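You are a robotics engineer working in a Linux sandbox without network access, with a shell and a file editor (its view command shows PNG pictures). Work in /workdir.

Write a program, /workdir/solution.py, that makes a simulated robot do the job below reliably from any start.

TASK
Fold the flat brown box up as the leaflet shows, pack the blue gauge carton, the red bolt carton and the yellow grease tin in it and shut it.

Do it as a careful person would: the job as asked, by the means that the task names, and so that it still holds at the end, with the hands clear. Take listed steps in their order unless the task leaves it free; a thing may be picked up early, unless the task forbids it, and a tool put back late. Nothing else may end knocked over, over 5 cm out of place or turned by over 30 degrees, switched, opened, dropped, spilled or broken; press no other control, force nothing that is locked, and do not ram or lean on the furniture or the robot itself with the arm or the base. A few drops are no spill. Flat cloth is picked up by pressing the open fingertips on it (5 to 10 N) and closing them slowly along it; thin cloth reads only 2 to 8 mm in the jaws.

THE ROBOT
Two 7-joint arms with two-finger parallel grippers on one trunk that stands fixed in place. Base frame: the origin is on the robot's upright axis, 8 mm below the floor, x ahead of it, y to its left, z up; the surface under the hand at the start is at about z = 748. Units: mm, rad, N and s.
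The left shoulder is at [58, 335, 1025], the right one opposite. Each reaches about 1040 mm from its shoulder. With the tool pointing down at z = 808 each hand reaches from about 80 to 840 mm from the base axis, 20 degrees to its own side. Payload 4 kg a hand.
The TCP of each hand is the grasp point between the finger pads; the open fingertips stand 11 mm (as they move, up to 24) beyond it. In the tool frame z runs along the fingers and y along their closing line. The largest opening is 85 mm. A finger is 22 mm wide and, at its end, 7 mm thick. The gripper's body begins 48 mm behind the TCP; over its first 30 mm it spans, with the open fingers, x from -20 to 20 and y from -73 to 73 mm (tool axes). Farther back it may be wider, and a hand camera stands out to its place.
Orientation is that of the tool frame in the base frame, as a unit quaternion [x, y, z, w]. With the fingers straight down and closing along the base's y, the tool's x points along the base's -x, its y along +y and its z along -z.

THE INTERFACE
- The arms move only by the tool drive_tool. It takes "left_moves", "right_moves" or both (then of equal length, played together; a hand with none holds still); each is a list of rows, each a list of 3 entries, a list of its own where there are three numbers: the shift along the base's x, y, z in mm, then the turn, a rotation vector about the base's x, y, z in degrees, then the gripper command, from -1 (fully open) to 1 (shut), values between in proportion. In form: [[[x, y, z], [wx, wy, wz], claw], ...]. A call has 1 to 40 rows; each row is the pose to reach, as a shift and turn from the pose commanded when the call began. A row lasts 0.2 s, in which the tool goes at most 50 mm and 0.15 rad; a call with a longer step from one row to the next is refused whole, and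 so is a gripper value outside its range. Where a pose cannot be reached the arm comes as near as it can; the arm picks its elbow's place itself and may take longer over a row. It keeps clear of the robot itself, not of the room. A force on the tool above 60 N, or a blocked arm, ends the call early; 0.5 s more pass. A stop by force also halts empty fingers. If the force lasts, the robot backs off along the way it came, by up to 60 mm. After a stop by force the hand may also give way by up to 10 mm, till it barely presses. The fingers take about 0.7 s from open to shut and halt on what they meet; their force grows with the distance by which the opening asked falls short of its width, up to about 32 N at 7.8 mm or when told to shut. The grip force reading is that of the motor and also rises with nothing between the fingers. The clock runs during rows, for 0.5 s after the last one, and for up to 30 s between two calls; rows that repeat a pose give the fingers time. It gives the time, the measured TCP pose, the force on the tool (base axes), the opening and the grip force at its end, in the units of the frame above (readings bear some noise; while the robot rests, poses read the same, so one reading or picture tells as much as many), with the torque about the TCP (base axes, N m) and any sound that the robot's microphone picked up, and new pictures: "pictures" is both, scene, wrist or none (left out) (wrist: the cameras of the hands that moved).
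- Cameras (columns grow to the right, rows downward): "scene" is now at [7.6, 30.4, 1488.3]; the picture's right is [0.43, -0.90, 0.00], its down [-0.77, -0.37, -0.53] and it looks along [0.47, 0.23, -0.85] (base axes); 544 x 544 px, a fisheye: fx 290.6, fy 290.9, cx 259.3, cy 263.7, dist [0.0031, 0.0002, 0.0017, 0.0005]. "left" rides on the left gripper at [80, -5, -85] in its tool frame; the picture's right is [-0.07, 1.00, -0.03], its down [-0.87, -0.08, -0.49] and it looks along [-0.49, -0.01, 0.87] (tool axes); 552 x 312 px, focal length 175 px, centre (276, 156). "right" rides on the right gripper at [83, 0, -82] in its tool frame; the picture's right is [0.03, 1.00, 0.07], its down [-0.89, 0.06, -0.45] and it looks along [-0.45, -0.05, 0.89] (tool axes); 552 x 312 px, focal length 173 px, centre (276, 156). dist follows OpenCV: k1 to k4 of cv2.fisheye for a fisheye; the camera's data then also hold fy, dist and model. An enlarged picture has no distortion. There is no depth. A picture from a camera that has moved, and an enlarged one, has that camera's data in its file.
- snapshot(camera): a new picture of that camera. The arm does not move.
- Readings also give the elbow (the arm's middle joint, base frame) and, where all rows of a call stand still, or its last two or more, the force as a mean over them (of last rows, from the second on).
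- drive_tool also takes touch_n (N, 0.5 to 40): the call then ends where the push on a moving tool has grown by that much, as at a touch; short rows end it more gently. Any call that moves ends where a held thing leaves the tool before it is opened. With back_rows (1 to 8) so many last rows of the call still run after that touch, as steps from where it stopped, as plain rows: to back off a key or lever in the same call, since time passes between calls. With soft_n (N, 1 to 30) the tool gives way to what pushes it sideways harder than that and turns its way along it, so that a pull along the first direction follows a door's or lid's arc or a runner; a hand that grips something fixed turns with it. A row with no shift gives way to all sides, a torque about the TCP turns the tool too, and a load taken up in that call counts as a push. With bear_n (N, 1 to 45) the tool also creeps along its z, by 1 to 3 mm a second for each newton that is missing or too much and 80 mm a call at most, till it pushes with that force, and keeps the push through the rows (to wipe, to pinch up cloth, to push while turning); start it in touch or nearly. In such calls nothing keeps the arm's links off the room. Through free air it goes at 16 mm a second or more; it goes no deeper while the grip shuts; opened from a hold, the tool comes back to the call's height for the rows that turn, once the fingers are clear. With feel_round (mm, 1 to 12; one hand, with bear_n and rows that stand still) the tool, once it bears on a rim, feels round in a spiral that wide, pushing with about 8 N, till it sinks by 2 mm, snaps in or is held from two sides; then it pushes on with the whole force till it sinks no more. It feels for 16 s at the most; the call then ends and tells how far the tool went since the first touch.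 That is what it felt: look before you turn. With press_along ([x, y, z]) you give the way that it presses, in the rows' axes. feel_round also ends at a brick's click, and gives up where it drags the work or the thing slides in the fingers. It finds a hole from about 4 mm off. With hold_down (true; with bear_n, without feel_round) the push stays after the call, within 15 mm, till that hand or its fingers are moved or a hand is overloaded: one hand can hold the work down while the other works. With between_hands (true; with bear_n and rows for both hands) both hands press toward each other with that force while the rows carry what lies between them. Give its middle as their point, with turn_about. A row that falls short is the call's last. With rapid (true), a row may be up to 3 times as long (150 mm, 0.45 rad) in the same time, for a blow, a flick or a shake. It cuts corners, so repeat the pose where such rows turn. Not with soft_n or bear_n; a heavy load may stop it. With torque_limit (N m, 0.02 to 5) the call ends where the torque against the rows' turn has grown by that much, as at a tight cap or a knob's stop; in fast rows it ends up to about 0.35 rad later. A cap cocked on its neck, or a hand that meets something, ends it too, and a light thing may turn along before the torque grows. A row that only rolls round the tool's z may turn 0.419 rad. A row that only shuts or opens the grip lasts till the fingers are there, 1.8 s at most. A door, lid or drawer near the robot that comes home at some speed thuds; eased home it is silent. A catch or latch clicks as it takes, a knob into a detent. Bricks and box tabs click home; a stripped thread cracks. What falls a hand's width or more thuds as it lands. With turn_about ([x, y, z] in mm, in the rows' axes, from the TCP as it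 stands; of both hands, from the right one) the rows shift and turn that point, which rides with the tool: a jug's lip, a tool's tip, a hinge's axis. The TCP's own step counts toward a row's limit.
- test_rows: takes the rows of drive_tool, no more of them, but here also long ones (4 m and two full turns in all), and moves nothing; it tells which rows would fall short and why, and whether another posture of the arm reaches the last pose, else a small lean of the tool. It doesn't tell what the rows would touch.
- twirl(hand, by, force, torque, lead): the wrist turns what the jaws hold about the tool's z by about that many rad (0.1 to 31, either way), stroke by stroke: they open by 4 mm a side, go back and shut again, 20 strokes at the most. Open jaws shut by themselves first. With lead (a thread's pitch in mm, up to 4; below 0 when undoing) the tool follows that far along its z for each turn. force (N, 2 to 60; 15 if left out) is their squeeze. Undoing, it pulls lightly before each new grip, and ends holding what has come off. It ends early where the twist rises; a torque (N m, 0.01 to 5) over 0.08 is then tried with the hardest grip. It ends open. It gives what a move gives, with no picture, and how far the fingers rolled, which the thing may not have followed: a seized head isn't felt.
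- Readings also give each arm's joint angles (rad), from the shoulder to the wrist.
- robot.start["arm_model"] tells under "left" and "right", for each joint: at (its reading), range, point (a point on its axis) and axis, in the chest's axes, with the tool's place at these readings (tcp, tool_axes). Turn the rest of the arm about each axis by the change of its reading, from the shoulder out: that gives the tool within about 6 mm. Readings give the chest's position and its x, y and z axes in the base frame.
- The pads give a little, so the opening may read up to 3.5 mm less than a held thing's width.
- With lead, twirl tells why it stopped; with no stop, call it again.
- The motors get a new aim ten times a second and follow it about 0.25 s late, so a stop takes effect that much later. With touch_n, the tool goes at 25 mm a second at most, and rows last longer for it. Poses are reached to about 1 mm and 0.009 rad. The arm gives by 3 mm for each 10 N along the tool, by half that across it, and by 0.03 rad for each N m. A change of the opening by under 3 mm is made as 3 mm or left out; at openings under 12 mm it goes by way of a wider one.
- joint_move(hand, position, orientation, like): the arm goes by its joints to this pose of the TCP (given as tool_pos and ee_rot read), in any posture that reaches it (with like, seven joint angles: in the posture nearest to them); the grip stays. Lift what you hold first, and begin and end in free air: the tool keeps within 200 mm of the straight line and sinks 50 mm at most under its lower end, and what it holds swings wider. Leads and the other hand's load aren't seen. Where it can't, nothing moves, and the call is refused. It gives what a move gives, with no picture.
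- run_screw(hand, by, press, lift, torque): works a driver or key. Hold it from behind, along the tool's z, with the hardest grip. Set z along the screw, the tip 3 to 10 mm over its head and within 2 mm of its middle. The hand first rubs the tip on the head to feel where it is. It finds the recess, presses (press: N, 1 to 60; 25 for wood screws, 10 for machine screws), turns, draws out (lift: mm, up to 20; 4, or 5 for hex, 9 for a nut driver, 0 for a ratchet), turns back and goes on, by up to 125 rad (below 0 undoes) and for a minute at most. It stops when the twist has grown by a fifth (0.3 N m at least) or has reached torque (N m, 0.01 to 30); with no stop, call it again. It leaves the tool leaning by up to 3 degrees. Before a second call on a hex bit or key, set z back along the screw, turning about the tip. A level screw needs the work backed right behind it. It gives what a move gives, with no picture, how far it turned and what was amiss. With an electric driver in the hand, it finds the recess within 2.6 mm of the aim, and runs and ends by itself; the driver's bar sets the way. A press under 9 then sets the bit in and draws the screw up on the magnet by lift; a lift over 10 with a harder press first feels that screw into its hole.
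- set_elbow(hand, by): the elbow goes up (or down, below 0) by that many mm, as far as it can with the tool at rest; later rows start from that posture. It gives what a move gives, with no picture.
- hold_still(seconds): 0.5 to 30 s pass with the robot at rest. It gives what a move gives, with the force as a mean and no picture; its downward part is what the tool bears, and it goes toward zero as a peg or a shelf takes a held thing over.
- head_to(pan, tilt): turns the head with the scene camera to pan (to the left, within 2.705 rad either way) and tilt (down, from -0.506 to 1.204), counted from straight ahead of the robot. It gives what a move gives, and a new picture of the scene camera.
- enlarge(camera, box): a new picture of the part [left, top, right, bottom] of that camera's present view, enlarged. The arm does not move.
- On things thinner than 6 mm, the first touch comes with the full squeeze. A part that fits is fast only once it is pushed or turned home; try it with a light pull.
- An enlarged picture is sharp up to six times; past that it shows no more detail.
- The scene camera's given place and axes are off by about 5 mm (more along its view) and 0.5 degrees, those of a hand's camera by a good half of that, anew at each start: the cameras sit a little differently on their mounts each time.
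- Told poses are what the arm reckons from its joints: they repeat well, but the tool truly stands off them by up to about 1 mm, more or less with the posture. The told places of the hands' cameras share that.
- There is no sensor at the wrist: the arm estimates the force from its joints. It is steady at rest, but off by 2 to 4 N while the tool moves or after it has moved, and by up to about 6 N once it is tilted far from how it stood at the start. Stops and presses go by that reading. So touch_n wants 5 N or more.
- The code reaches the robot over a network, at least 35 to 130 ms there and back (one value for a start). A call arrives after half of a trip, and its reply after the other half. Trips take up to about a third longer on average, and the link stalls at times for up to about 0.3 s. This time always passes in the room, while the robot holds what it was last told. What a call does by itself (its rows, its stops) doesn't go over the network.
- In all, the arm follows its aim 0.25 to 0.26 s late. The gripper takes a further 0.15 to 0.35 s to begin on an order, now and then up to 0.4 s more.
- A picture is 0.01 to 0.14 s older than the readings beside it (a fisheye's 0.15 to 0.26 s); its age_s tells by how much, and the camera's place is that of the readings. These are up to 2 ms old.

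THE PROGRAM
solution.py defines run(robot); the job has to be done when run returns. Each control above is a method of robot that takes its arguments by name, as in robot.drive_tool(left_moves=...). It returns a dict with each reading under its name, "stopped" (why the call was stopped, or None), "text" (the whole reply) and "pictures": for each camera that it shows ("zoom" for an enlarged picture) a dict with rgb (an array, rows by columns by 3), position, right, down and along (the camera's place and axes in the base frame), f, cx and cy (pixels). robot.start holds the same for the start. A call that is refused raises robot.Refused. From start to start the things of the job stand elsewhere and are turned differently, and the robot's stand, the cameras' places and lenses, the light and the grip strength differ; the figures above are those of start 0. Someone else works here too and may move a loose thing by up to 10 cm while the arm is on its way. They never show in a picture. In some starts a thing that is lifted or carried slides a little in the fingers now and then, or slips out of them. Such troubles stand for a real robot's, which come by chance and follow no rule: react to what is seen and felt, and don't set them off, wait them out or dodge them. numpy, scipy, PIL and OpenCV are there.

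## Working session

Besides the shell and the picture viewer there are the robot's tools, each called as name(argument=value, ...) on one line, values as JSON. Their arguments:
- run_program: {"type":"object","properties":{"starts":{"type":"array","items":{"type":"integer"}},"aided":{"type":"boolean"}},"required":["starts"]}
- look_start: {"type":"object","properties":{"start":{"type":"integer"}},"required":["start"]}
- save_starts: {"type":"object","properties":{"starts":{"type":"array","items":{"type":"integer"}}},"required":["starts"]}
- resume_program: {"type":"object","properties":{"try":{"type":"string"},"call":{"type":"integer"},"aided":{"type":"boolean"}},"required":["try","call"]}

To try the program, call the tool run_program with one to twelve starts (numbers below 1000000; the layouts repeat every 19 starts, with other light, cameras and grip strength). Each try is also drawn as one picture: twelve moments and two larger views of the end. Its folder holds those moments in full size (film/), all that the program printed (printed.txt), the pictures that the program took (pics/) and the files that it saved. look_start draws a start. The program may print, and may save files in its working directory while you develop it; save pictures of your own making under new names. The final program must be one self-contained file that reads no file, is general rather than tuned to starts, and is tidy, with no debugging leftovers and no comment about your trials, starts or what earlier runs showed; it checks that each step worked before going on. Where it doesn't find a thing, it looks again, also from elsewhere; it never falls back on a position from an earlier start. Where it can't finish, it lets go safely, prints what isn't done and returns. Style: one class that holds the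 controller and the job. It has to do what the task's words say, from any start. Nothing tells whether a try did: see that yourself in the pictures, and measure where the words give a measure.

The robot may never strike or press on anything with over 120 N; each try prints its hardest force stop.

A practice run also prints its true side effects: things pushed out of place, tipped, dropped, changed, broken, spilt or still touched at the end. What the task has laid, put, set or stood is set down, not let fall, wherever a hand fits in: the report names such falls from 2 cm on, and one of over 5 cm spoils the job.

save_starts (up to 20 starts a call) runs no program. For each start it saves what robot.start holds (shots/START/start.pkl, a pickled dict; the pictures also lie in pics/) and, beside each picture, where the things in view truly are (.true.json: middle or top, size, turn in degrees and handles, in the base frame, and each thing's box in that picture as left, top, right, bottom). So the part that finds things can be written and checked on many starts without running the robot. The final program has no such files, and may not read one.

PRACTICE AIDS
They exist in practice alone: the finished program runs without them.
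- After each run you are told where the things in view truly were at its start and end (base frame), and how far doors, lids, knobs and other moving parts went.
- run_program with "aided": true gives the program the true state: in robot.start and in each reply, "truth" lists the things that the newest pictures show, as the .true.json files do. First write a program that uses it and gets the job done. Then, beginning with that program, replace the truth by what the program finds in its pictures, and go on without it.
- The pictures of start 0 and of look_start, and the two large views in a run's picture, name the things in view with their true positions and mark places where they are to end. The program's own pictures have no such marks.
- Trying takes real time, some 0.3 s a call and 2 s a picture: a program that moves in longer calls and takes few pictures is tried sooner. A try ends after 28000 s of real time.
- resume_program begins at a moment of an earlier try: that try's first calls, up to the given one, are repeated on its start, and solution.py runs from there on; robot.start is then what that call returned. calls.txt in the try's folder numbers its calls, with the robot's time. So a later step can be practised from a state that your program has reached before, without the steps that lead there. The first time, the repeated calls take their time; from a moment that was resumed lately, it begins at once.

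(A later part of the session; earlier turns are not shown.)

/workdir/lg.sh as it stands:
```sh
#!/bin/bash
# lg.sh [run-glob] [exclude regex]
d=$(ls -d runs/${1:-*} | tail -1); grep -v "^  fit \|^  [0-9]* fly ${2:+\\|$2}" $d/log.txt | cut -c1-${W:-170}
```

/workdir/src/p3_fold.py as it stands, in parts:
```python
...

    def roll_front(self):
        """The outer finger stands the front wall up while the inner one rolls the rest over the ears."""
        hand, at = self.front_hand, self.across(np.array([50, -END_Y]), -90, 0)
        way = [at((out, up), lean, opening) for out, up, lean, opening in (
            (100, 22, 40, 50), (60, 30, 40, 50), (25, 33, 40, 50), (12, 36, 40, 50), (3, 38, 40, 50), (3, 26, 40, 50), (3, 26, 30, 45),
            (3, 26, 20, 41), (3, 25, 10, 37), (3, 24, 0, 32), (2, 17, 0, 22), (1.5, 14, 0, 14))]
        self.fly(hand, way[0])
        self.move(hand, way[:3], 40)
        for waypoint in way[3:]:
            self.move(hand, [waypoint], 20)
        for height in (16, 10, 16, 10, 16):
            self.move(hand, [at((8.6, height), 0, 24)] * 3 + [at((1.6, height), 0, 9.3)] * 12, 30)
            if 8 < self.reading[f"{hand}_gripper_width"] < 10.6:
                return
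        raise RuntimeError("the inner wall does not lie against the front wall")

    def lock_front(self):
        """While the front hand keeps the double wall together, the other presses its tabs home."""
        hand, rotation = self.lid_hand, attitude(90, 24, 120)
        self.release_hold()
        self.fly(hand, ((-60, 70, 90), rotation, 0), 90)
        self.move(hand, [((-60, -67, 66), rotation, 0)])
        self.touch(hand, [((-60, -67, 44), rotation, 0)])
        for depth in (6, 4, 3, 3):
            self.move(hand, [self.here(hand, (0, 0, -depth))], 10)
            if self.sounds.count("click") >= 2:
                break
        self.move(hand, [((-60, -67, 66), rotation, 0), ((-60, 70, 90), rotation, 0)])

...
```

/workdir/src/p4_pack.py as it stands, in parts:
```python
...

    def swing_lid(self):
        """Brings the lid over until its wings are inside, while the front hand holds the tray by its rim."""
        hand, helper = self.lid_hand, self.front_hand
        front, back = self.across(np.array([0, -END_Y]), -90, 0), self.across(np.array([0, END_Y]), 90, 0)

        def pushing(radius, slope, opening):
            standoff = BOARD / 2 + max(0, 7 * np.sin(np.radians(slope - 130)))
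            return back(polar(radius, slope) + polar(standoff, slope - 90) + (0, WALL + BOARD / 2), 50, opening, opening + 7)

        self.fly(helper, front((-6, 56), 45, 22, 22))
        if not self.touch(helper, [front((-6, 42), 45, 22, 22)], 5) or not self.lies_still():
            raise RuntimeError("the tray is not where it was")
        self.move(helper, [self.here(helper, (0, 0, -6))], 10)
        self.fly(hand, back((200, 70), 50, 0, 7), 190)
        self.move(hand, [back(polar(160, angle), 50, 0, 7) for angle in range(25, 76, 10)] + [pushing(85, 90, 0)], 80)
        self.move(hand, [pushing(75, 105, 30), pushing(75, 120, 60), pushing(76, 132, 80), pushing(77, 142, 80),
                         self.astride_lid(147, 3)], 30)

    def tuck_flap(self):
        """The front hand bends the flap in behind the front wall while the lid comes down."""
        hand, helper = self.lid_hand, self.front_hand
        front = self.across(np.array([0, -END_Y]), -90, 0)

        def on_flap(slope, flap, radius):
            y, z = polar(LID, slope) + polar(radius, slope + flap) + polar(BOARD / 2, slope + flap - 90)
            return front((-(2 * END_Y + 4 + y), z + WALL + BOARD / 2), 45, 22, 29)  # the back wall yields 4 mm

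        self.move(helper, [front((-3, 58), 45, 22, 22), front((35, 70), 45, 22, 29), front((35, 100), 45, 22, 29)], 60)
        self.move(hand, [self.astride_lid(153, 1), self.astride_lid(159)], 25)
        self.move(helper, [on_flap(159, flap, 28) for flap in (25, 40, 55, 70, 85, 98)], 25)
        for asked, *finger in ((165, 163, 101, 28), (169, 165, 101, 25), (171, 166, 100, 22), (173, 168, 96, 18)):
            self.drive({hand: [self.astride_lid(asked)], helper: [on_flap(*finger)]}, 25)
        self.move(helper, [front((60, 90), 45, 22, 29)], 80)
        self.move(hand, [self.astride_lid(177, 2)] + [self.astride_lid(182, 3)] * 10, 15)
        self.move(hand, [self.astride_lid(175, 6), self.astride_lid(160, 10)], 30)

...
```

resume_program(try="060_start3", call=107, aided=true)

```text
start 3: the program ran to its end; ended at 319 s after 15 calls; force stops 0; side effects: kit box is still touched; kit box left front ear is still touched; picture: runs/061_start3/film.png
truly, at the start (base frame, mm): flat brown box middle [504.0, 65.0, 735.0], turned 28.0 degrees; blue gauge carton middle [746.0, 10.0, 744.0], turned -27.0 degrees; flat brown box inside top [503.0, 66.0, 737.0], turned 28.0 degrees; red bolt carton middle [697.0, 110.0, 743.0], turned 8.0 degrees; yellow grease tin middle [788.0, 279.0, 744.0], turned -175.0 degrees; flat brown box right lid wing middle [500.0, 276.0, 735.0], turned to 0.0 degrees (shut 90.0, open 0.0); flat brown box inner wall middle [573.0, -67.0, 735.0], turned to 0.0 degrees (shut 90.0, open 0.0); flat brown box left front ear middle [457.0, -70.0, 735.0], turned to -0.0 degrees (shut 90.0, open 0.0); flat brown box wall top middle [561.0, -43.0, 735.0], turned to 0.0 degrees (shut 90.0, open 0.0); flat brown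 box front wall middle [548.0, -19.0, 735.0], turned to -0.0 degrees (shut 90.0, open 0.0); yellow towel middle [387.0, 508.0, 758.0], its own corners [[408.0, 522.0, 736.0], [446.0, 582.0, 751.0], [430.0, 578.0, 792.0], [375.0, 354.0, 742.0]], 23% lying open; flat brown box right back ear middle [553.0, 198.0, 735.0], turned to 0.0 degrees (shut 90.0, open 0.0); flat brown box lid flap middle [378.0, 304.0, 735.0], turned to 0.0 degrees (shut 90.0, open 0.0); flat brown box lid middle [418.0, 229.0, 735.0], turned to 0.0 degrees (shut 90.0, open 0.0); flat brown box left side middle [411.0, 16.0, 735.0], turned to 0.0 degrees (shut 90.0, open 0.0); flat brown box right front ear middle [642.0, 28.0, 735.0], turned to -0.0 degrees (shut 90.0, open 0.0)
truly, at the end (base frame, mm): flat brown box middle [492.0, -12.0, 735.0], turned 1.0 degrees; blue gauge carton middle [746.0, 10.0, 744.0], turned -27.0 degrees; flat brown box inside top [492.0, -10.0, 737.0], turned 1.0 degrees; red bolt carton middle [697.0, 110.0, 743.0], turned 8.0 degrees; yellow grease tin middle [788.0, 279.0, 744.0], turned -175.0 degrees; flat brown box left front ear middle [425.0, -59.0, 762.0], turned to 138.3 degrees (shut 90.0, open 0.0); flat brown box back wall middle [491.0, 84.0, 735.0], turned to 0.0 degrees (shut 90.0, open 0.0); flat brown box left back ear middle [430.0, 61.0, 763.0], turned to 78.9 degrees (shut 90.0, open 0.0); flat brown box right back ear middle [552.0, 62.0, 763.0], turned to 79.3 degrees (shut 90.0, open 0.0); flat brown box left side middle [406.0, -13.0, 758.0], turned to 78.0 degrees (shut 90.0, open 0.0); flat brown box front wall middle [493.0, -107.0, 735.0], turned to -0.0 degrees (shut 90.0, open 0.0); flat brown box wall top middle [493.0, -134.0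, 735.0], turned to 0.1 degrees (shut 90.0, open 0.0); flat brown box right side middle [578.0, -11.0, 758.0], turned to 78.7 degrees (shut 90.0, open 0.0); flat brown box right front ear middle [551.0, -84.0, 764.0], turned to 80.2 degrees (shut 90.0, open 0.0); flat brown box inner wall middle [494.0, -160.0, 735.0], turned to -0.0 degrees (shut 90.0, open 0.0); flat brown box lid middle [490.0, 174.0, 735.0], turned to -0.0 degrees (shut 90.0, open 0.0)
truly, parts that move: flat brown box right lid wing turns from 90 (shut) to 0 (open) degrees: 0 at the start, 0 to 0.1 on the way, 0.1 at the end; flat brown box inner wall turns from 90 (shut) to 0 (open) degrees: 0 at the start, 0 to 0 on the way, -0 at the end; flat brown box left front ear turns from 90 (shut) to 0 (open) degrees: -0 at the start, -6.4 to 138.3 on the way, 138.3 at the end; flat brown box wall top turns from 90 (shut) to 0 (open) degrees: 0 at the start, 0 to 0.1 on the way, 0.1 at the end; flat brown box front wall turns from 90 (shut) to 0 (open) degrees: -0 at the start, -0 to 0.7 on the way, -0 at the end; flat brown box right back ear turns from 90 (shut) to 0 (open) degrees: 0 at the start, -7.1 to 137.9 on the way, 79.3 at the end; flat brown box lid flap turns from 90 (shut) to 0 (open) degrees: 0 at the start, 0 to 0 on the way, 0 at the end; flat brown box lid turns from 90 (shut) to 0 (open) degrees: 0 at the start, 0 to 0.1 on the way, -0 at the end
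```

```bash
cd /workdir && ./lg.sh | tail -24 | cut -c1-150
```

```text
  84 exp r [-85.6,-112.8,24.6] F [0,0,0] [-6,6,35] w 0.0  Ls=89 LFe=10  
  85 exp r [-70.5,-109.6,24.2] F [0,-1,-1] [-5,6,34] w 0.0  Ls=91 LFe=30  
  86 exp r [-56.9,-101.1,24.5] F [-1,-2,0] [-5,6,35] w 0.0  Ls=92 LFe=56  
  87 exp r [-50.7,-93.7,24.4] F [-6,-9,4] [-5,6,34] w 0.0  LFe=71  
A 80 [488.9,46.2,757.4] [-5.3,5.7,34.5] [380.9,318.2,1297.1] [302.1,-217.1,1349.9] [-6.1,-8.9,3.5]
  88 exp r [-51.0,-93.7,24.6] F [-14,-30,9] [-5,6,34] w 0.0  box=[491,-14,735],1,0  
A 100 [489.1,46.4,757.4] [-4.9,5.9,34.0] [380.9,318.2,1297.1] [302.0,-211.0,1348.0] [-14.0,-29.7,9.0]
  89 exp r [-50.0,-92.9,24.6] F [-13,-32,11] [-5,7,34] w 0.0  LFe=72  
A 105 [489.5,46.8,757.5] [-4.8,6.8,34.2] [380.9,318.2,1297.1] [302.2,-209.1,1346.9] [-12.5,-32.0,11.1]
  90 exp r [-49.9,-92.2,24.8] F [-11,-34,11] [-5,7,34] w 0.0    
A 110 [489.8,47.2,757.5] [-4.6,7.3,34.4] [380.9,318.2,1297.1] [304.1,-210.1,1345.9] [-10.9,-34.3,11.0]
  91 exp r [-48.6,-87.9,24.8] F [-10,-35,11] [-4,8,34] w 0.0  LFe=78 box=[491,-13,735],1,0  
A 115 [490.0,47.6,757.3] [-4.5,7.8,34.4] [379.9,318.0,1297.0] [304.0,-207.9,1345.0] [-9.2,-35.1,10.9]
  92 exp r [-47.7,-84.0,24.6] F [-10,-36,12] [-4,8,35] w 0.0  LFe=84 box=[492,-13,735],1,0  
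A 120 [490.2,48.0,757.3] [-4.4,8.4,34.7] [379.9,318.0,1297.0] [304.1,-206.0,1345.2] [-9.4,-36.4,11.7]
  93 exp r [-46.9,-80.8,24.6] F [-8,-37,10] [-4,9,35] w 0.0  LFe=89 box=[492,-12,735],1,0  
A 125 [490.4,48.5,757.5] [-4.4,9.1,34.6] [380.1,317.9,1298.0] [304.0,-204.1,1342.9] [-7.6,-37.1,10.1]
  94 exp r [-46.9,-78.0,24.6] F [-7,-38,10] [-4,10,35] w 0.0  LFe=94  
A 130 [490.6,49.0,757.5] [-4.3,9.8,34.8] [380.1,317.9,1298.0] [304.0,-202.3,1343.1] [-6.2,-38.2,9.8]
  95 exp r [-44.3,-50.1,24.5] F [2,-2,-1] [-4,9,34] w 0.0  Ls=80 LFe=132  
A 135 [490.7,49.2,757.5] [-4.3,8.9,34.2] [380.1,317.9,1298.0] [303.0,-193.2,1340.0] [2.3,-1.6,-0.6]
  96 exp r [-47.4,-45.2,24.4] F [1,-1,0] [-4,10,35] w 0.0  Ls=78 LFe=138  
A 140 [490.7,49.2,757.5] [-4.5,9.5,34.8] [380.1,317.9,1298.0] [302.2,-191.0,1339.9] [1.4,-1.0,-0.5]
# end 96 319.4 Ls=78 Rs=79 LFe=138 RFe=80 LBe=79 RBe=79 F=0 T=0 I=0 B=0 Lid=0 box=[492,-12,735],1,0
```

```bash
cd /workdir; f(){ sed -E 's/ +/ /g; s/box=.*//; s/(Ls|Rs|LFe|RFe|LBe|RBe)=[0-9]+ //g; s/\] \[[-0-9,]+\] w/] w/; s/roll_front/r/; s/lock_front/L/'; }; for s in 3 4 6 13; do echo == $s; grep -hE " (roll|lock)_front [lrh]" runs/060_start$s/log.txt | sed -n '10,19p' | f | cut -c1-80 | paste - -; done
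```

```text
== 3
 149 r r [49.4,-63.3,17.1] F [-1,1,4] w 21.7 F=89 T=96 I=62 	 150 r r [49.7,-64.0,16.2] F [1,4,0] w 20.8 T=94 I=66 
 151 r r [50.4,-64.1,11.7] F [2,5,2] w 21.1 T=90 I=72 	 152 r r [49.2,-65.7,15.3] F [2,3,0] w 19.2 T=85 I=79 
 153 r r [50.0,-65.6,10.5] F [1,4,1] w 19.5 T=82 I=83 	 154 r r [50.9,-67.2,15.7] F [0,2,0] w 17.1 T=79 I=88 
 166 r r [50.4,-77.3,49.1] F [2,-1,-2] w 50.5 F=53 	 167 r r [50.1,-65.1,52.2] F [2,-3,-1] w 50.8 F=70 T=52 I=49 
 168 r r [50.2,-57.0,54.5] F [3,-3,-2] w 50.8 F=82 T=49 I=48 	 169 r r [50.0,-56.2,43.2] F [1,-3,1] w 50.5 I=47 
== 4
 142 r r [50.4,-63.7,20.9] F [-1,1,11] w 18.8 T=93 I=67 	 143 r r [50.1,-65.4,20.7] F [1,1,7] w 15.6 T=80 I=88 
 144 r r [49.5,-67.9,10.2] F [1,1,1] w 10.8 F=90 T=70 I=109 	 145 r r [50.4,-68.6,15.6] F [4,0,-2] w 9.7 T=71 
 148 L l [-60.7,-68.0,65.3] F [0,0,0] w 0.0 	 149 L l [-59.7,-67.1,52.6] F [0,0,2] w 0.0 STOP 
 150 L l [-59.7,-68.0,51.9] F [-3,2,11] w 0.0 T=72 B=-1 	 151 L l [-59.6,-68.1,51.8] F [-4,2,16] w 0.0 I=108 
 152 L l [-59.6,-68.4,51.7] F [-5,3,21] w 0.0 	 153 L l [-59.4,-68.7,51.5] F [-7,4,26] w 0.0 
== 6
 143 r r [50.5,-64.2,22.4] F [-4,-1,14] w 18.5 T=96 I=63 	 144 r r [50.6,-64.9,18.4] F [-2,3,3] w 18.2 T=86 I=77 
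 145 r r [51.0,-66.2,13.6] F [0,1,4] w 15.5 T=75 I=95 	 146 r r [49.6,-68.0,14.8] F [-2,2,-1] w 12.5 T=70 I=104 
 147 r r [49.9,-68.6,9.1] F [-1,0,-1] w 10.9 F=90 I=108 	 148 r r [49.8,-68.8,15.6] F [-3,1,-1] w 11.2 I=107 
 160 r r [49.9,-77.0,48.7] F [1,-1,2] w 49.5 F=55 T=52 I=59 	 161 r r [49.2,-64.2,52.6] F [-1,-4,3] w 50.2 F=74 T=50 I=58 
 162 r r [49.4,-55.9,54.3] F [0,-4,2] w 50.2 F=86 T=49 	 163 r r [49.8,-55.7,43.7] F [0,-4,6] w 50.2 F=87 
== 13
 145 r r [51.3,-61.8,19.9] F [-1,0,8] w 19.5 T=94 I=67 	 146 r r [50.4,-63.8,18.9] F [-1,1,2] w 16.4 T=81 I=86 
 147 r r [50.6,-66.2,12.4] F [-1,0,3] w 11.3 F=90 T=70 I=107 	 148 r r [50.4,-66.6,15.2] F [-1,1,-2] w 11.3 
 149 r r [50.8,-66.9,9.6] F [-1,1,-2] w 10.9 I=108 	 150 r r [50.3,-67.4,14.8] F [-1,2,-2] w 10.9 
 162 r r [49.8,-76.9,48.3] F [-1,-2,-2] w 49.9 	 163 r r [50.7,-64.8,51.9] F [-2,-5,-3] w 50.3 F=70 T=49 I=60 
 164 r r [50.7,-56.3,54.0] F [-1,-5,-1] w 50.3 F=84 I=59 	 165 r r [50.4,-56.0,43.0] F [-3,-4,-1] w 50.3 F=81 
```

```bash
cd /workdir && f(){ sed -E 's/ +/ /g; s/(Ls|Rs|LFe|RFe|LBe|RBe)=[0-9]+ //g; s/tuck_flap/t/; s/swing_lid/s/; s/ w [0-9.]+//'; }; for s in 12 6; do echo == $s; ./lg.sh 060_start$s | sed -n '/^# shut/,$p' | grep -v TXT | sed -n '2,19p' | f | cut -c1-120; done
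```

```text
== 12
 331 s r [-0.5,-74.4,41.6] F [-3,1,1] [-1,0,0] STOP 
* 332 track [-0.5,0.1,-0.2] 0.0
 333 s r [0.2,-73.9,40.8] F [-3,0,10] [-1,0,-1] 
 335 s l [0.4,77.9,128.0] F [1,0,1] [-3,0,9] B=86 Lid=5 
 336 s l [-0.1,45.4,63.1] F [0,-2,1] [-4,-1,8] T=81 B=90 Lid=56 
 337 t r [-0.4,-119.0,87.8] F [-4,0,-2] [-1,-2,1] box=[540,15,751],-4,0 
 338 t l [0.2,40.3,53.3] F [0,-2,2] [-4,0,-2] Lid=68 
 339 t r [0.5,-70.2,56.6] F [-3,-2,1] [0,3,-1] B=85 Lid=76 Fl=86 box=[541,18,751],-4,0 
 340 t l [1.2,41.7,50.3] F [-2,5,4] [-3,-5,7] B=86 Lid=77 Fl=87 box=[542,19,751],-4,0 
 341 t l [2.3,41.5,50.3] F [-2,6,8] [-2,-5,8] F=89 T=82 I=97 Fl=88 box=[543,18,751],-4,0 
 342 t l [2.6,41.0,50.2] F [-3,6,10] [-1,-4,6] T=83 I=96 
 343 t l [2.9,40.1,50.6] F [-2,5,14] [-1,-4,5] Lid=78 box=[543,17,751],-4,0 
 345 t r [-0.4,-144.7,77.6] F [-2,0,-1] [0,0,2] B=87 Lid=86 Fl=48 box=[541,15,751],-4,0 
 346 t l [1.5,38.1,37.9] F [-1,0,7] [-2,0,-1] B=91 Fl=27 box=[542,17,751],-4,0 
 347 t l [0.1,44.3,62.4] F [0,-1,0] [-2,0,-1] B=86 Lid=76 Fl=37 box=[541,14,751],-4,0 
* also [52]
* 352 fold lid 50 50.4
* 353 track [-1.0,1.4,-0.2] 0.0
== 6
 357 s r [0.4,-73.8,41.4] F [0,-2,4] [0,-2,-2] STOP 
* 358 track [-1.0,1.1,-0.1] 0.3
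 359 s r [0.3,-73.1,40.6] F [-1,-3,13] [0,-2,-2] 
 361 s l [-0.5,77.8,128.0] F [-2,1,-3] [-1,-3,13] B=86 Lid=5 
 362 s l [-0.4,45.8,62.9] F [-1,2,-2] [-1,-3,13] B=90 Lid=55 
 363 t r [-0.1,-119.1,87.3] F [1,1,1] [-2,-1,-1] F=90 Lid=54 box=[490,-35,749],-4,0 
 364 t l [0.1,39.9,53.4] F [0,-2,0] [0,1,1] Lid=67 box=[491,-35,749],-4,0 
 365 t r [0.1,-69.5,56.9] F [0,-4,2] [0,1,-4] B=85 Lid=76 Fl=88 box=[491,-33,749],-4,0 
 366 t l [0.3,40.9,49.8] F [0,2,2] [0,-6,6] B=86 Lid=78 Lw=93 Fl=90 
 367 t l [0.7,40.1,49.0] F [-4,3,7] [0,-7,8] Fl=91 box=[491,-32,749],-4,0 
 368 t l [0.8,39.7,48.9] F [-5,5,8] [1,-6,6] 
 369 t l [1.3,39.0,48.8] F [-5,6,12] [1,-5,6] F=89 T=82 I=97 box=[492,-33,749],-5,0 
 371 t r [0.1,-144.8,77.7] F [0,-1,2] [-1,-1,0] Fl=89 box=[492,-38,749],-5,0 
 372 t l [2.6,34.4,50.9] F [-6,-2,28] [0,-1,1] T=83 
 373 t l [0.2,45.8,61.8] F [0,0,-2] [0,-1,1] Lid=75 Fl=51 box=[491,-35,749],-5,0 
* also [52]
* 377 fold lid 44 45.2
* 378 track [-2.3,1.6,-0.1] 0.7
```

```bash
cd /workdir
grep -h "\* grip" runs/060_start*/log.txt | cut -c8-80 | awk '{printf "%s %s | ", $1, $4} END{print ""}' | sed "s/[(')]//g"; for s in 4 7 9 13; do grep " tuck_flap l" runs/060_start$s/log.txt | sed -n 5p | cut -c1-70; done; grep -B1 -A1 "fold lid 108" runs/060_start7/log.txt | cut -c1-80
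```

```text
blue right,[4.5,345.4,10.0,43.2] | red left,[5.4,18.2,10.0,32.7] | yellow right,[5.3,15.0,10.0,41.7] | blue left,[10.3,359.8,17.0,68.1] | blue left,[6.1,321.3,10.0,40.7] | red right,[4.9,351.2,10.0,33.5] | red right,[4.8,353.4,10.0,32.1] | yellow left,[6.1,345.0,17.0,39.7] | blue right,[5.4,48.4,10.0,41.8] | red right,[5.4,334.8,10.0,35.3] | yellow left,[9.8,225.0,24.0,38.9] | yellow left,[9.8,225.0,24.0,39.2] | yellow left,[9.7,225.0,24.0,38.9] | yellow left,[9.8,225.0,24.0,39.0] | yellow left,[9.8,225.0,24.0,39.1] | yellow left,[9.8,225.0,24.0,39.1] | yellow left,[9.7,225.0,24.0,39.1] | yellow left,[9.8,225.0,24.0,37.9] | yellow left,[9.7,225.0,24.0,39.1] | yellow left,[9.8,225.0,24.0,39.3] | blue right,[4.0,47.2,10.0,40.6] | red left,[10.2,347.6,17.0,57.0] | red left,[8.6,306.9,10.0,33.2] | yellow right,[5.5,15.0,10.0,39.1] | blue right,[4.8,334.5,10.0,43.6] | red left,[5.7,270.8,10.0,30.1] | yellow right,[5.1,30.0,10.0,40.8] | blue left,[5.3,4.0,10.0,43.6] | red right,[5.6,96.9,10.0,30.2] | yellow left,[4.6,345.0,10.0,40.5] | blue right,[5.4,24.0,10.0,40.2] | red right,[5.5,46.4,10.0,31.3] | yellow left,[4.8,285.0,10.0,41.7] | 
  394 tuck_flap l [1.0,38.4,44.2] F [-2,4,5] [1,3,-2] w 80.4  F=89 Lid
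  365 tuck_flap l [0.1,38.0,42.7] F [-1,3,6] [-1,-2,-1] w 79.2  Lid=84
  366 tuck_flap l [0.0,37.0,41.7] F [-3,1,2] [1,-3,-1] w 80.8  Lid=84 
  469 tuck_flap l [0.8,38.6,43.4] F [1,2,6] [-2,-2,-2] w 80.3  F=89 Li
* also [86]
* 372 fold lid 108 93.6
  fit [460.7,-53.7,733.8,-1.5] 0.65
```

```bash
cd /workdir && cat src/p0_head.py src/p1_move.py
```

```text
"""Fold the flat mailer box as its leaflet shows, pack the three articles and shut it.

Motions are planned in the box frame: the origin lies on the bench under the middle of the
box's floor, X points across the box away from the robot, Y toward the lid and Z up.
Lengths are in mm, angles in degrees.
"""
import re
from contextlib import suppress
from itertools import product

import cv2
import numpy as np
from scipy.spatial.distance import cdist
from scipy.spatial.transform import Rotation

# The blank: board thickness, places of the creases and heights of the panels.
BOARD = 3.0
SIDE_X, WING_X, EAR_Y, END_Y = 81.3, 77.2, 68.2, 71.6
WALL, RIM, INNER, LID, FLAP, WING = 47.1, 6.8, 44.5, 132.8, 37.5, 37.8
LID_Y = END_Y + WALL
FLAP_Y = LID_Y + LID
INNER_Y = -(END_Y + WALL + RIM)
SIDES = {"far": 1, "near": -1}
ENDS = {"back": 1, "front": -1}


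def strip(half0, y0, half1, y1):
    return np.array([(-half0, y0), (half0, y0), (half1, y1), (-half1, y1)])


# Each panel: its parent, and its outline on the flat blank, beginning with its crease.
PANELS = {
    "floor": (None, strip(SIDE_X, -END_Y, SIDE_X, END_Y)),
    "front wall": ("floor", strip(82, -END_Y, 82, -LID_Y)),
    "wall top": ("front wall", strip(78.5, -LID_Y, 78.5, INNER_Y)),
    "inner wall": ("wall top", strip(78.5, INNER_Y, 76, INNER_Y - INNER)),
    "back wall": ("floor", strip(81, END_Y, 81, LID_Y)),
    "lid": ("back wall", strip(WING_X, LID_Y, WING_X, FLAP_Y)),
    "flap": ("lid", strip(72, FLAP_Y, 60, FLAP_Y + FLAP)),
}
for _side, _sign in SIDES.items():
    for _name, _parent, _outline in (
        ("side", "floor", [(SIDE_X, -EAR_Y), (SIDE_X, EAR_Y), (128.3, EAR_Y), (128.3, -EAR_Y)]),
        ("front ear", f"{_side} side", [(84, -EAR_Y), (126, -EAR_Y), (126, -108), (116, -127), (84, -127)]),
        ("back ear", f"{_side} side", [(84, EAR_Y), (126, EAR_Y), (126, 103), (116, 122), (84, 122)]),
        ("wing", "lid", [(WING_X, 244), (WING_X, 125), (89, 130), (99, 140), (115, 167), (115, 229)]),
    ):
        PANELS[f"{_side} {_name}"] = (_parent, np.array(_outline) * (_sign, 1))

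# Each article: the direction in which its colour stands out from the bench, as weights of
# log(R/G) and log(G/B), how far it does so at least, and its rough length and width.
ARTICLES = {
    "blue gauge carton": ((-0.6, -0.8), 0.30, (70, 45)),
    "red bolt carton": ((1.0, -0.5), 0.45, (56, 37)),
    "yellow grease tin": ((-0.5, 1.0), 0.50, (47, 47)),
}
ARTICLE_HEIGHT = 20.0
# Where each goes in the tray (X, Y), and the hand's azimuth there.
SLOTS = {"blue gauge carton": (-32, 14, -90), "red bolt carton": (35, 26, 0), "yellow grease tin": (32, -25, -90)}

SHOULDERS = {"left": np.array([58.0, 335.0, 1025.0]), "right": np.array([58.0, -335.0, 1025.0])}
REST_POSTURE = [0.0, 0.15, 0.0, 1.9, 0.0, 1.1, 0.0]  # elbow up, wrist unwound (rad)
WORK_AREA = np.array([520.0, 0.0, 745.0])  # roughly the middle of the bench within reach


def polar(radius, angle):
    return radius * np.array([np.cos(np.radians(angle)), np.sin(np.radians(angle))])


def heading(vector):
    return np.degrees(np.arctan2(vector[1], vector[0]))


def wrap(angle, period=360):
    return (angle + period / 2) % period - period / 2


def turn(angle, axis=(0, 0, 1)):
    return cv2.Rodrigues(np.radians(angle) * np.array(axis, float))[0]


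def attitude(azimuth, lean=0.0, toward=0.0):
    """Fingers down, the hand's camera at the azimuth, the wrist leaning toward another one."""
    return turn(lean, (*polar(1, toward + 90), 0)) @ turn(azimuth) @ np.diag([1.0, -1.0, -1.0])


def tip_length(opening):
    """How far the fingertips stand beyond the TCP; they swing out as the jaws close."""
    return 57.15 * np.sqrt(1 - (opening / 114.3 - 0.094) ** 2) - 32.4


class BoxPacker:
    """Controller and job. A step that cannot be done raises RuntimeError."""

    def __init__(self, robot):
        self.robot = robot
        self.reading = robot.start
        self.aim = {hand: self.measured(hand) for hand in SHOULDERS}
        self.opening = {hand: min(self.reading[f"{hand}_gripper_width"], 85) for hand in SHOULDERS}
        self.sounds = []
        self.holder = None  # the hand that is holding the box down
        self.load = None  # the hand that carries an article, and the height at which it took it
        self.scene = None  # the scene camera's whole picture
        self.scene_error = (np.eye(3), np.zeros(3))  # turn and shift that set that camera right
        self.hand_error = {hand: np.zeros(3) for hand in SHOULDERS}  # hand cameras' shifts, tool axes

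        self.pose = np.append(WORK_AREA, 0.0)  # the box frame's origin and yaw
        self.mirror = 1.0
        self.folds = dict.fromkeys(PANELS, 0.0)
        self.lying = "floor"  # the panel that lies on the bench
        self.lid_hand, self.front_hand = "left", "right"
        self.gripped, self.packed = [], []

    # ------------------------------------------------------------------ moving
    # A waypoint is (point midway between the fingertips, attitude, opening), in the box frame.

    def call(self, control, **arguments):
        reply = getattr(self.robot, control)(**arguments)
        if "left_tool_pos" in reply:
            self.reading = reply
        for heard in re.findall(r"heard: (.*)", reply["text"]):
            self.sounds += re.findall(r"\w+", heard)
        return reply

    def measured(self, hand):
        return np.array(self.reading[f"{hand}_tool_pos"]), Rotation.from_quat(self.reading[f"{hand}_ee_rot"]).as_matrix()

    def tool_pose(self, waypoint):
        point, rotation, opening = waypoint
        rotation = self.axes() @ rotation @ np.diag([1, self.mirror, 1])
        return self.to_base(point) - rotation[:, 2] * tip_length(opening), rotation

    def waypoint(self, pose, opening):
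        position, rotation = pose
        point = self.to_box(position + rotation[:, 2] * tip_length(opening))
        return point, self.axes().T @ rotation @ np.diag([1, self.mirror, 1]), opening

    def here(self, hand, shift=(0, 0, 0), opening=None):
        """The waypoint last commanded, shifted or with another opening."""
        point, rotation, present = self.waypoint(self.aim[hand], self.opening[hand])
        return point + shift, rotation, present if opening is None else opening

    def tip(self, hand):
        """Where the fingertips really are."""
        return self.waypoint(self.measured(hand), self.opening[hand])[0]

    def rows(self, ways, speed):
        """The hands' ways cut into steps of one row each, so that they pass their waypoints together."""
        rows = {hand: [self.here(hand)] for hand in ways}
        for goals in zip(*ways.values()):
            legs = [(own, *own[-1], goal[0] - own[-1][0], Rotation.from_matrix(goal[1] @ own[-1][1].T).as_rotvec(), goal[2])
                    for own, goal in zip(rows.values(), goals)]
            count = 1 + int(max(max(np.linalg.norm(shift) / min(0.2 * speed, 34), np.linalg.norm(swing) / 0.14)
                                for *_, shift, swing, _ in legs))
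            for own, point, rotation, opening, shift, swing, final in legs:
                own += [(point + part * shift, Rotation.from_rotvec(part * swing).as_matrix() @ rotation,
                         opening + part * (final - opening)) for part in np.arange(1, count + 1) / count]
        return {hand: own[1:] for hand, own in rows.items()}

    def drive(self, ways, speed, **options):
        """Moves one or both hands through waypoints; tells whether an asked-for touch ended it."""
        rows = self.rows(ways, speed)
        for _ in range(10):
            if not all(rows.values()):
                break
            moves, last = {}, {}
            for hand, own in rows.items():
                poses = [self.tool_pose(row) for row in own[:40]]
                position, rotation = self.aim[hand]
                moves[f"{hand}_moves"] = [
                    [(p - position).tolist(), Rotation.from_matrix(r @ rotation.T).as_rotvec(degrees=True).tolist(),
                     float(np.clip(1 - row[2] / 42.5, -1, 1))] for (p, r), row in zip(poses, own)]
                last[hand] = poses[-1]
            reply = self.call("drive_tool", **moves, **options)
            stop, stop_row = reply["stopped"], re.search(r"stopped in row (\d+)", reply["text"])
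            done = int(stop_row[1]) if stop_row else 40
            for hand, own in rows.items():
                adrift = "bear_n" in options or "out of reach" in reply["text"]
                self.aim[hand] = self.measured(hand) if adrift else last[hand]
                self.opening[hand] = own[:done][-1][2]
                del own[:done]
            if stop:
                self.aim = {hand: self.measured(hand) for hand in SHOULDERS}
            if stop and "as much as was asked" in stop:
                return True
            if stop and "left the tool" not in stop:
                raise RuntimeError(f"the arm was stopped: {stop}")
            if stop and self.load:
                self.load = None
                raise RuntimeError("it slipped out of the fingers")
            if stop:
                rows = self.rows(rows, 1.2 * speed)
        return False

    def move(self, hand, way, speed=120, **options):
        return self.drive({hand: way}, speed, **options)

    def touch(self, hand, way, force=6):
        return self.move(hand, way, 8, touch_n=force)

    def wait(self, seconds):
        self.call("hold_still", seconds=seconds)

    def fly(self, hand, goal, height=110):
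        """Up, across at a safe height and down; the wrist turns the way round that its joint allows."""
        def lean_and_twist(pose, likely):
            up = -pose[1][:, 2]
            axis = np.cross((0, 0, 1), up)
            lean = axis / max(np.linalg.norm(axis), 1e-9) * np.arccos(min(up[2], 1))
            likely += heading(pose[0] - SHOULDERS[hand])
            return np.append(lean, likely + wrap(heading(Rotation.from_rotvec(-lean).apply(pose[1][:, 0])) - likely))

        wound = np.degrees(self.reading[f"{hand}_joint angles"][6]) * (-1 if hand == "left" else 1)
        first, final = lean_and_twist(self.aim[hand], wound), lean_and_twist(self.tool_pose(goal), 0)
        start, rotation, opening = self.here(hand)
        start, end = (np.append(point[:2], max(point[2], height)) for point in (start, goal[0]))
        count = int(abs(final[3] - first[3]) / 7.5 + np.linalg.norm(final[:3] - first[:3]) / 0.2) + 2
        way = [(start, rotation, opening)]
        for point, state in zip(np.linspace(start, end, count)[1:], np.linspace(first, final, count)[1:]):
            rotation = Rotation.from_rotvec(state[:3]).as_matrix() @ attitude(state[3])
            way.append((point, self.waypoint((point, rotation), 0)[1], goal[2]))
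        self.move(hand, way + [goal], 170)
        if np.linalg.norm(self.tip(hand) - goal[0]) > 1.5:
            self.aim[hand] = self.measured(hand)
            self.move(hand, [goal], 50)
        if np.linalg.norm(self.tip(hand) - goal[0]) > 6:
            raise RuntimeError(f"the {hand} hand did not get to its place")

    def park(self, hand):
        """Takes a hand up and to its own side, out of the scene camera's view."""
        if hand == self.holder:
            self.release_hold()
        elif self.opening[hand] < self.reading[f"{hand}_gripper_width"] - 1.5:
            self.move(hand, [self.here(hand, opening=min(self.reading[f"{hand}_gripper_width"] + 15, 85))] * 4)
        spot = np.array([400, 1.1 * SHOULDERS[hand][1], self.pose[2] + 245])
        if np.linalg.norm(self.aim[hand][0] - spot) > 30:
            self.fly(hand, self.waypoint((spot, attitude(0)), self.opening[hand]), 190)
        if np.abs(np.subtract(self.reading[f"{hand}_joint angles"], REST_POSTURE)).max() > 0.7:
            with suppress(self.robot.Refused):
                self.call("joint_move", hand=hand, position=spot.tolist(), orientation=[1, 0, 0, 0], like=REST_POSTURE)
            self.aim[hand] = self.measured(hand)

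    def park_both(self):
        if self.load:
            self.set_down(*self.load)
        for hand in sorted(SHOULDERS, key=lambda hand: hand == self.holder):
            self.park(hand)

    def hold(self, hand, y, rotation, height=110):
        """Holds the box down with shut fingertips on its middle line, until released."""
        if self.holder:
            self.release_hold()
        self.fly(hand, ((0, y, 60), rotation, 0), height)
        if self.move(hand, [((0, y, 13), rotation, 0)], 25, touch_n=10):
            raise RuntimeError("something is in the way of the holding hand")
        self.holder = hand
        self.bear_down()

    def hold_loose(self, hand, y, rotation):
        """The same for a box that lies loose, and may have been moved while the hand was on its way."""
        def placed():
            self.track()
            return np.linalg.norm(self.tip(hand)[:2] - (0, y)) < 12

        self.ensure("hold the box down", lambda _: self.hold(hand, y, rotation), placed)

    def bear_down(self):
        self.move(self.holder, [self.here(self.holder)] * 8, bear_n=35, hold_down=True, press_along=[0, 0, -1])

    def release_hold(self):
        hand, self.holder = self.holder, None
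        self.move(hand, [self.here(hand, (0, 0, 30))], 50)
        self.aim[hand] = self.measured(hand)
```

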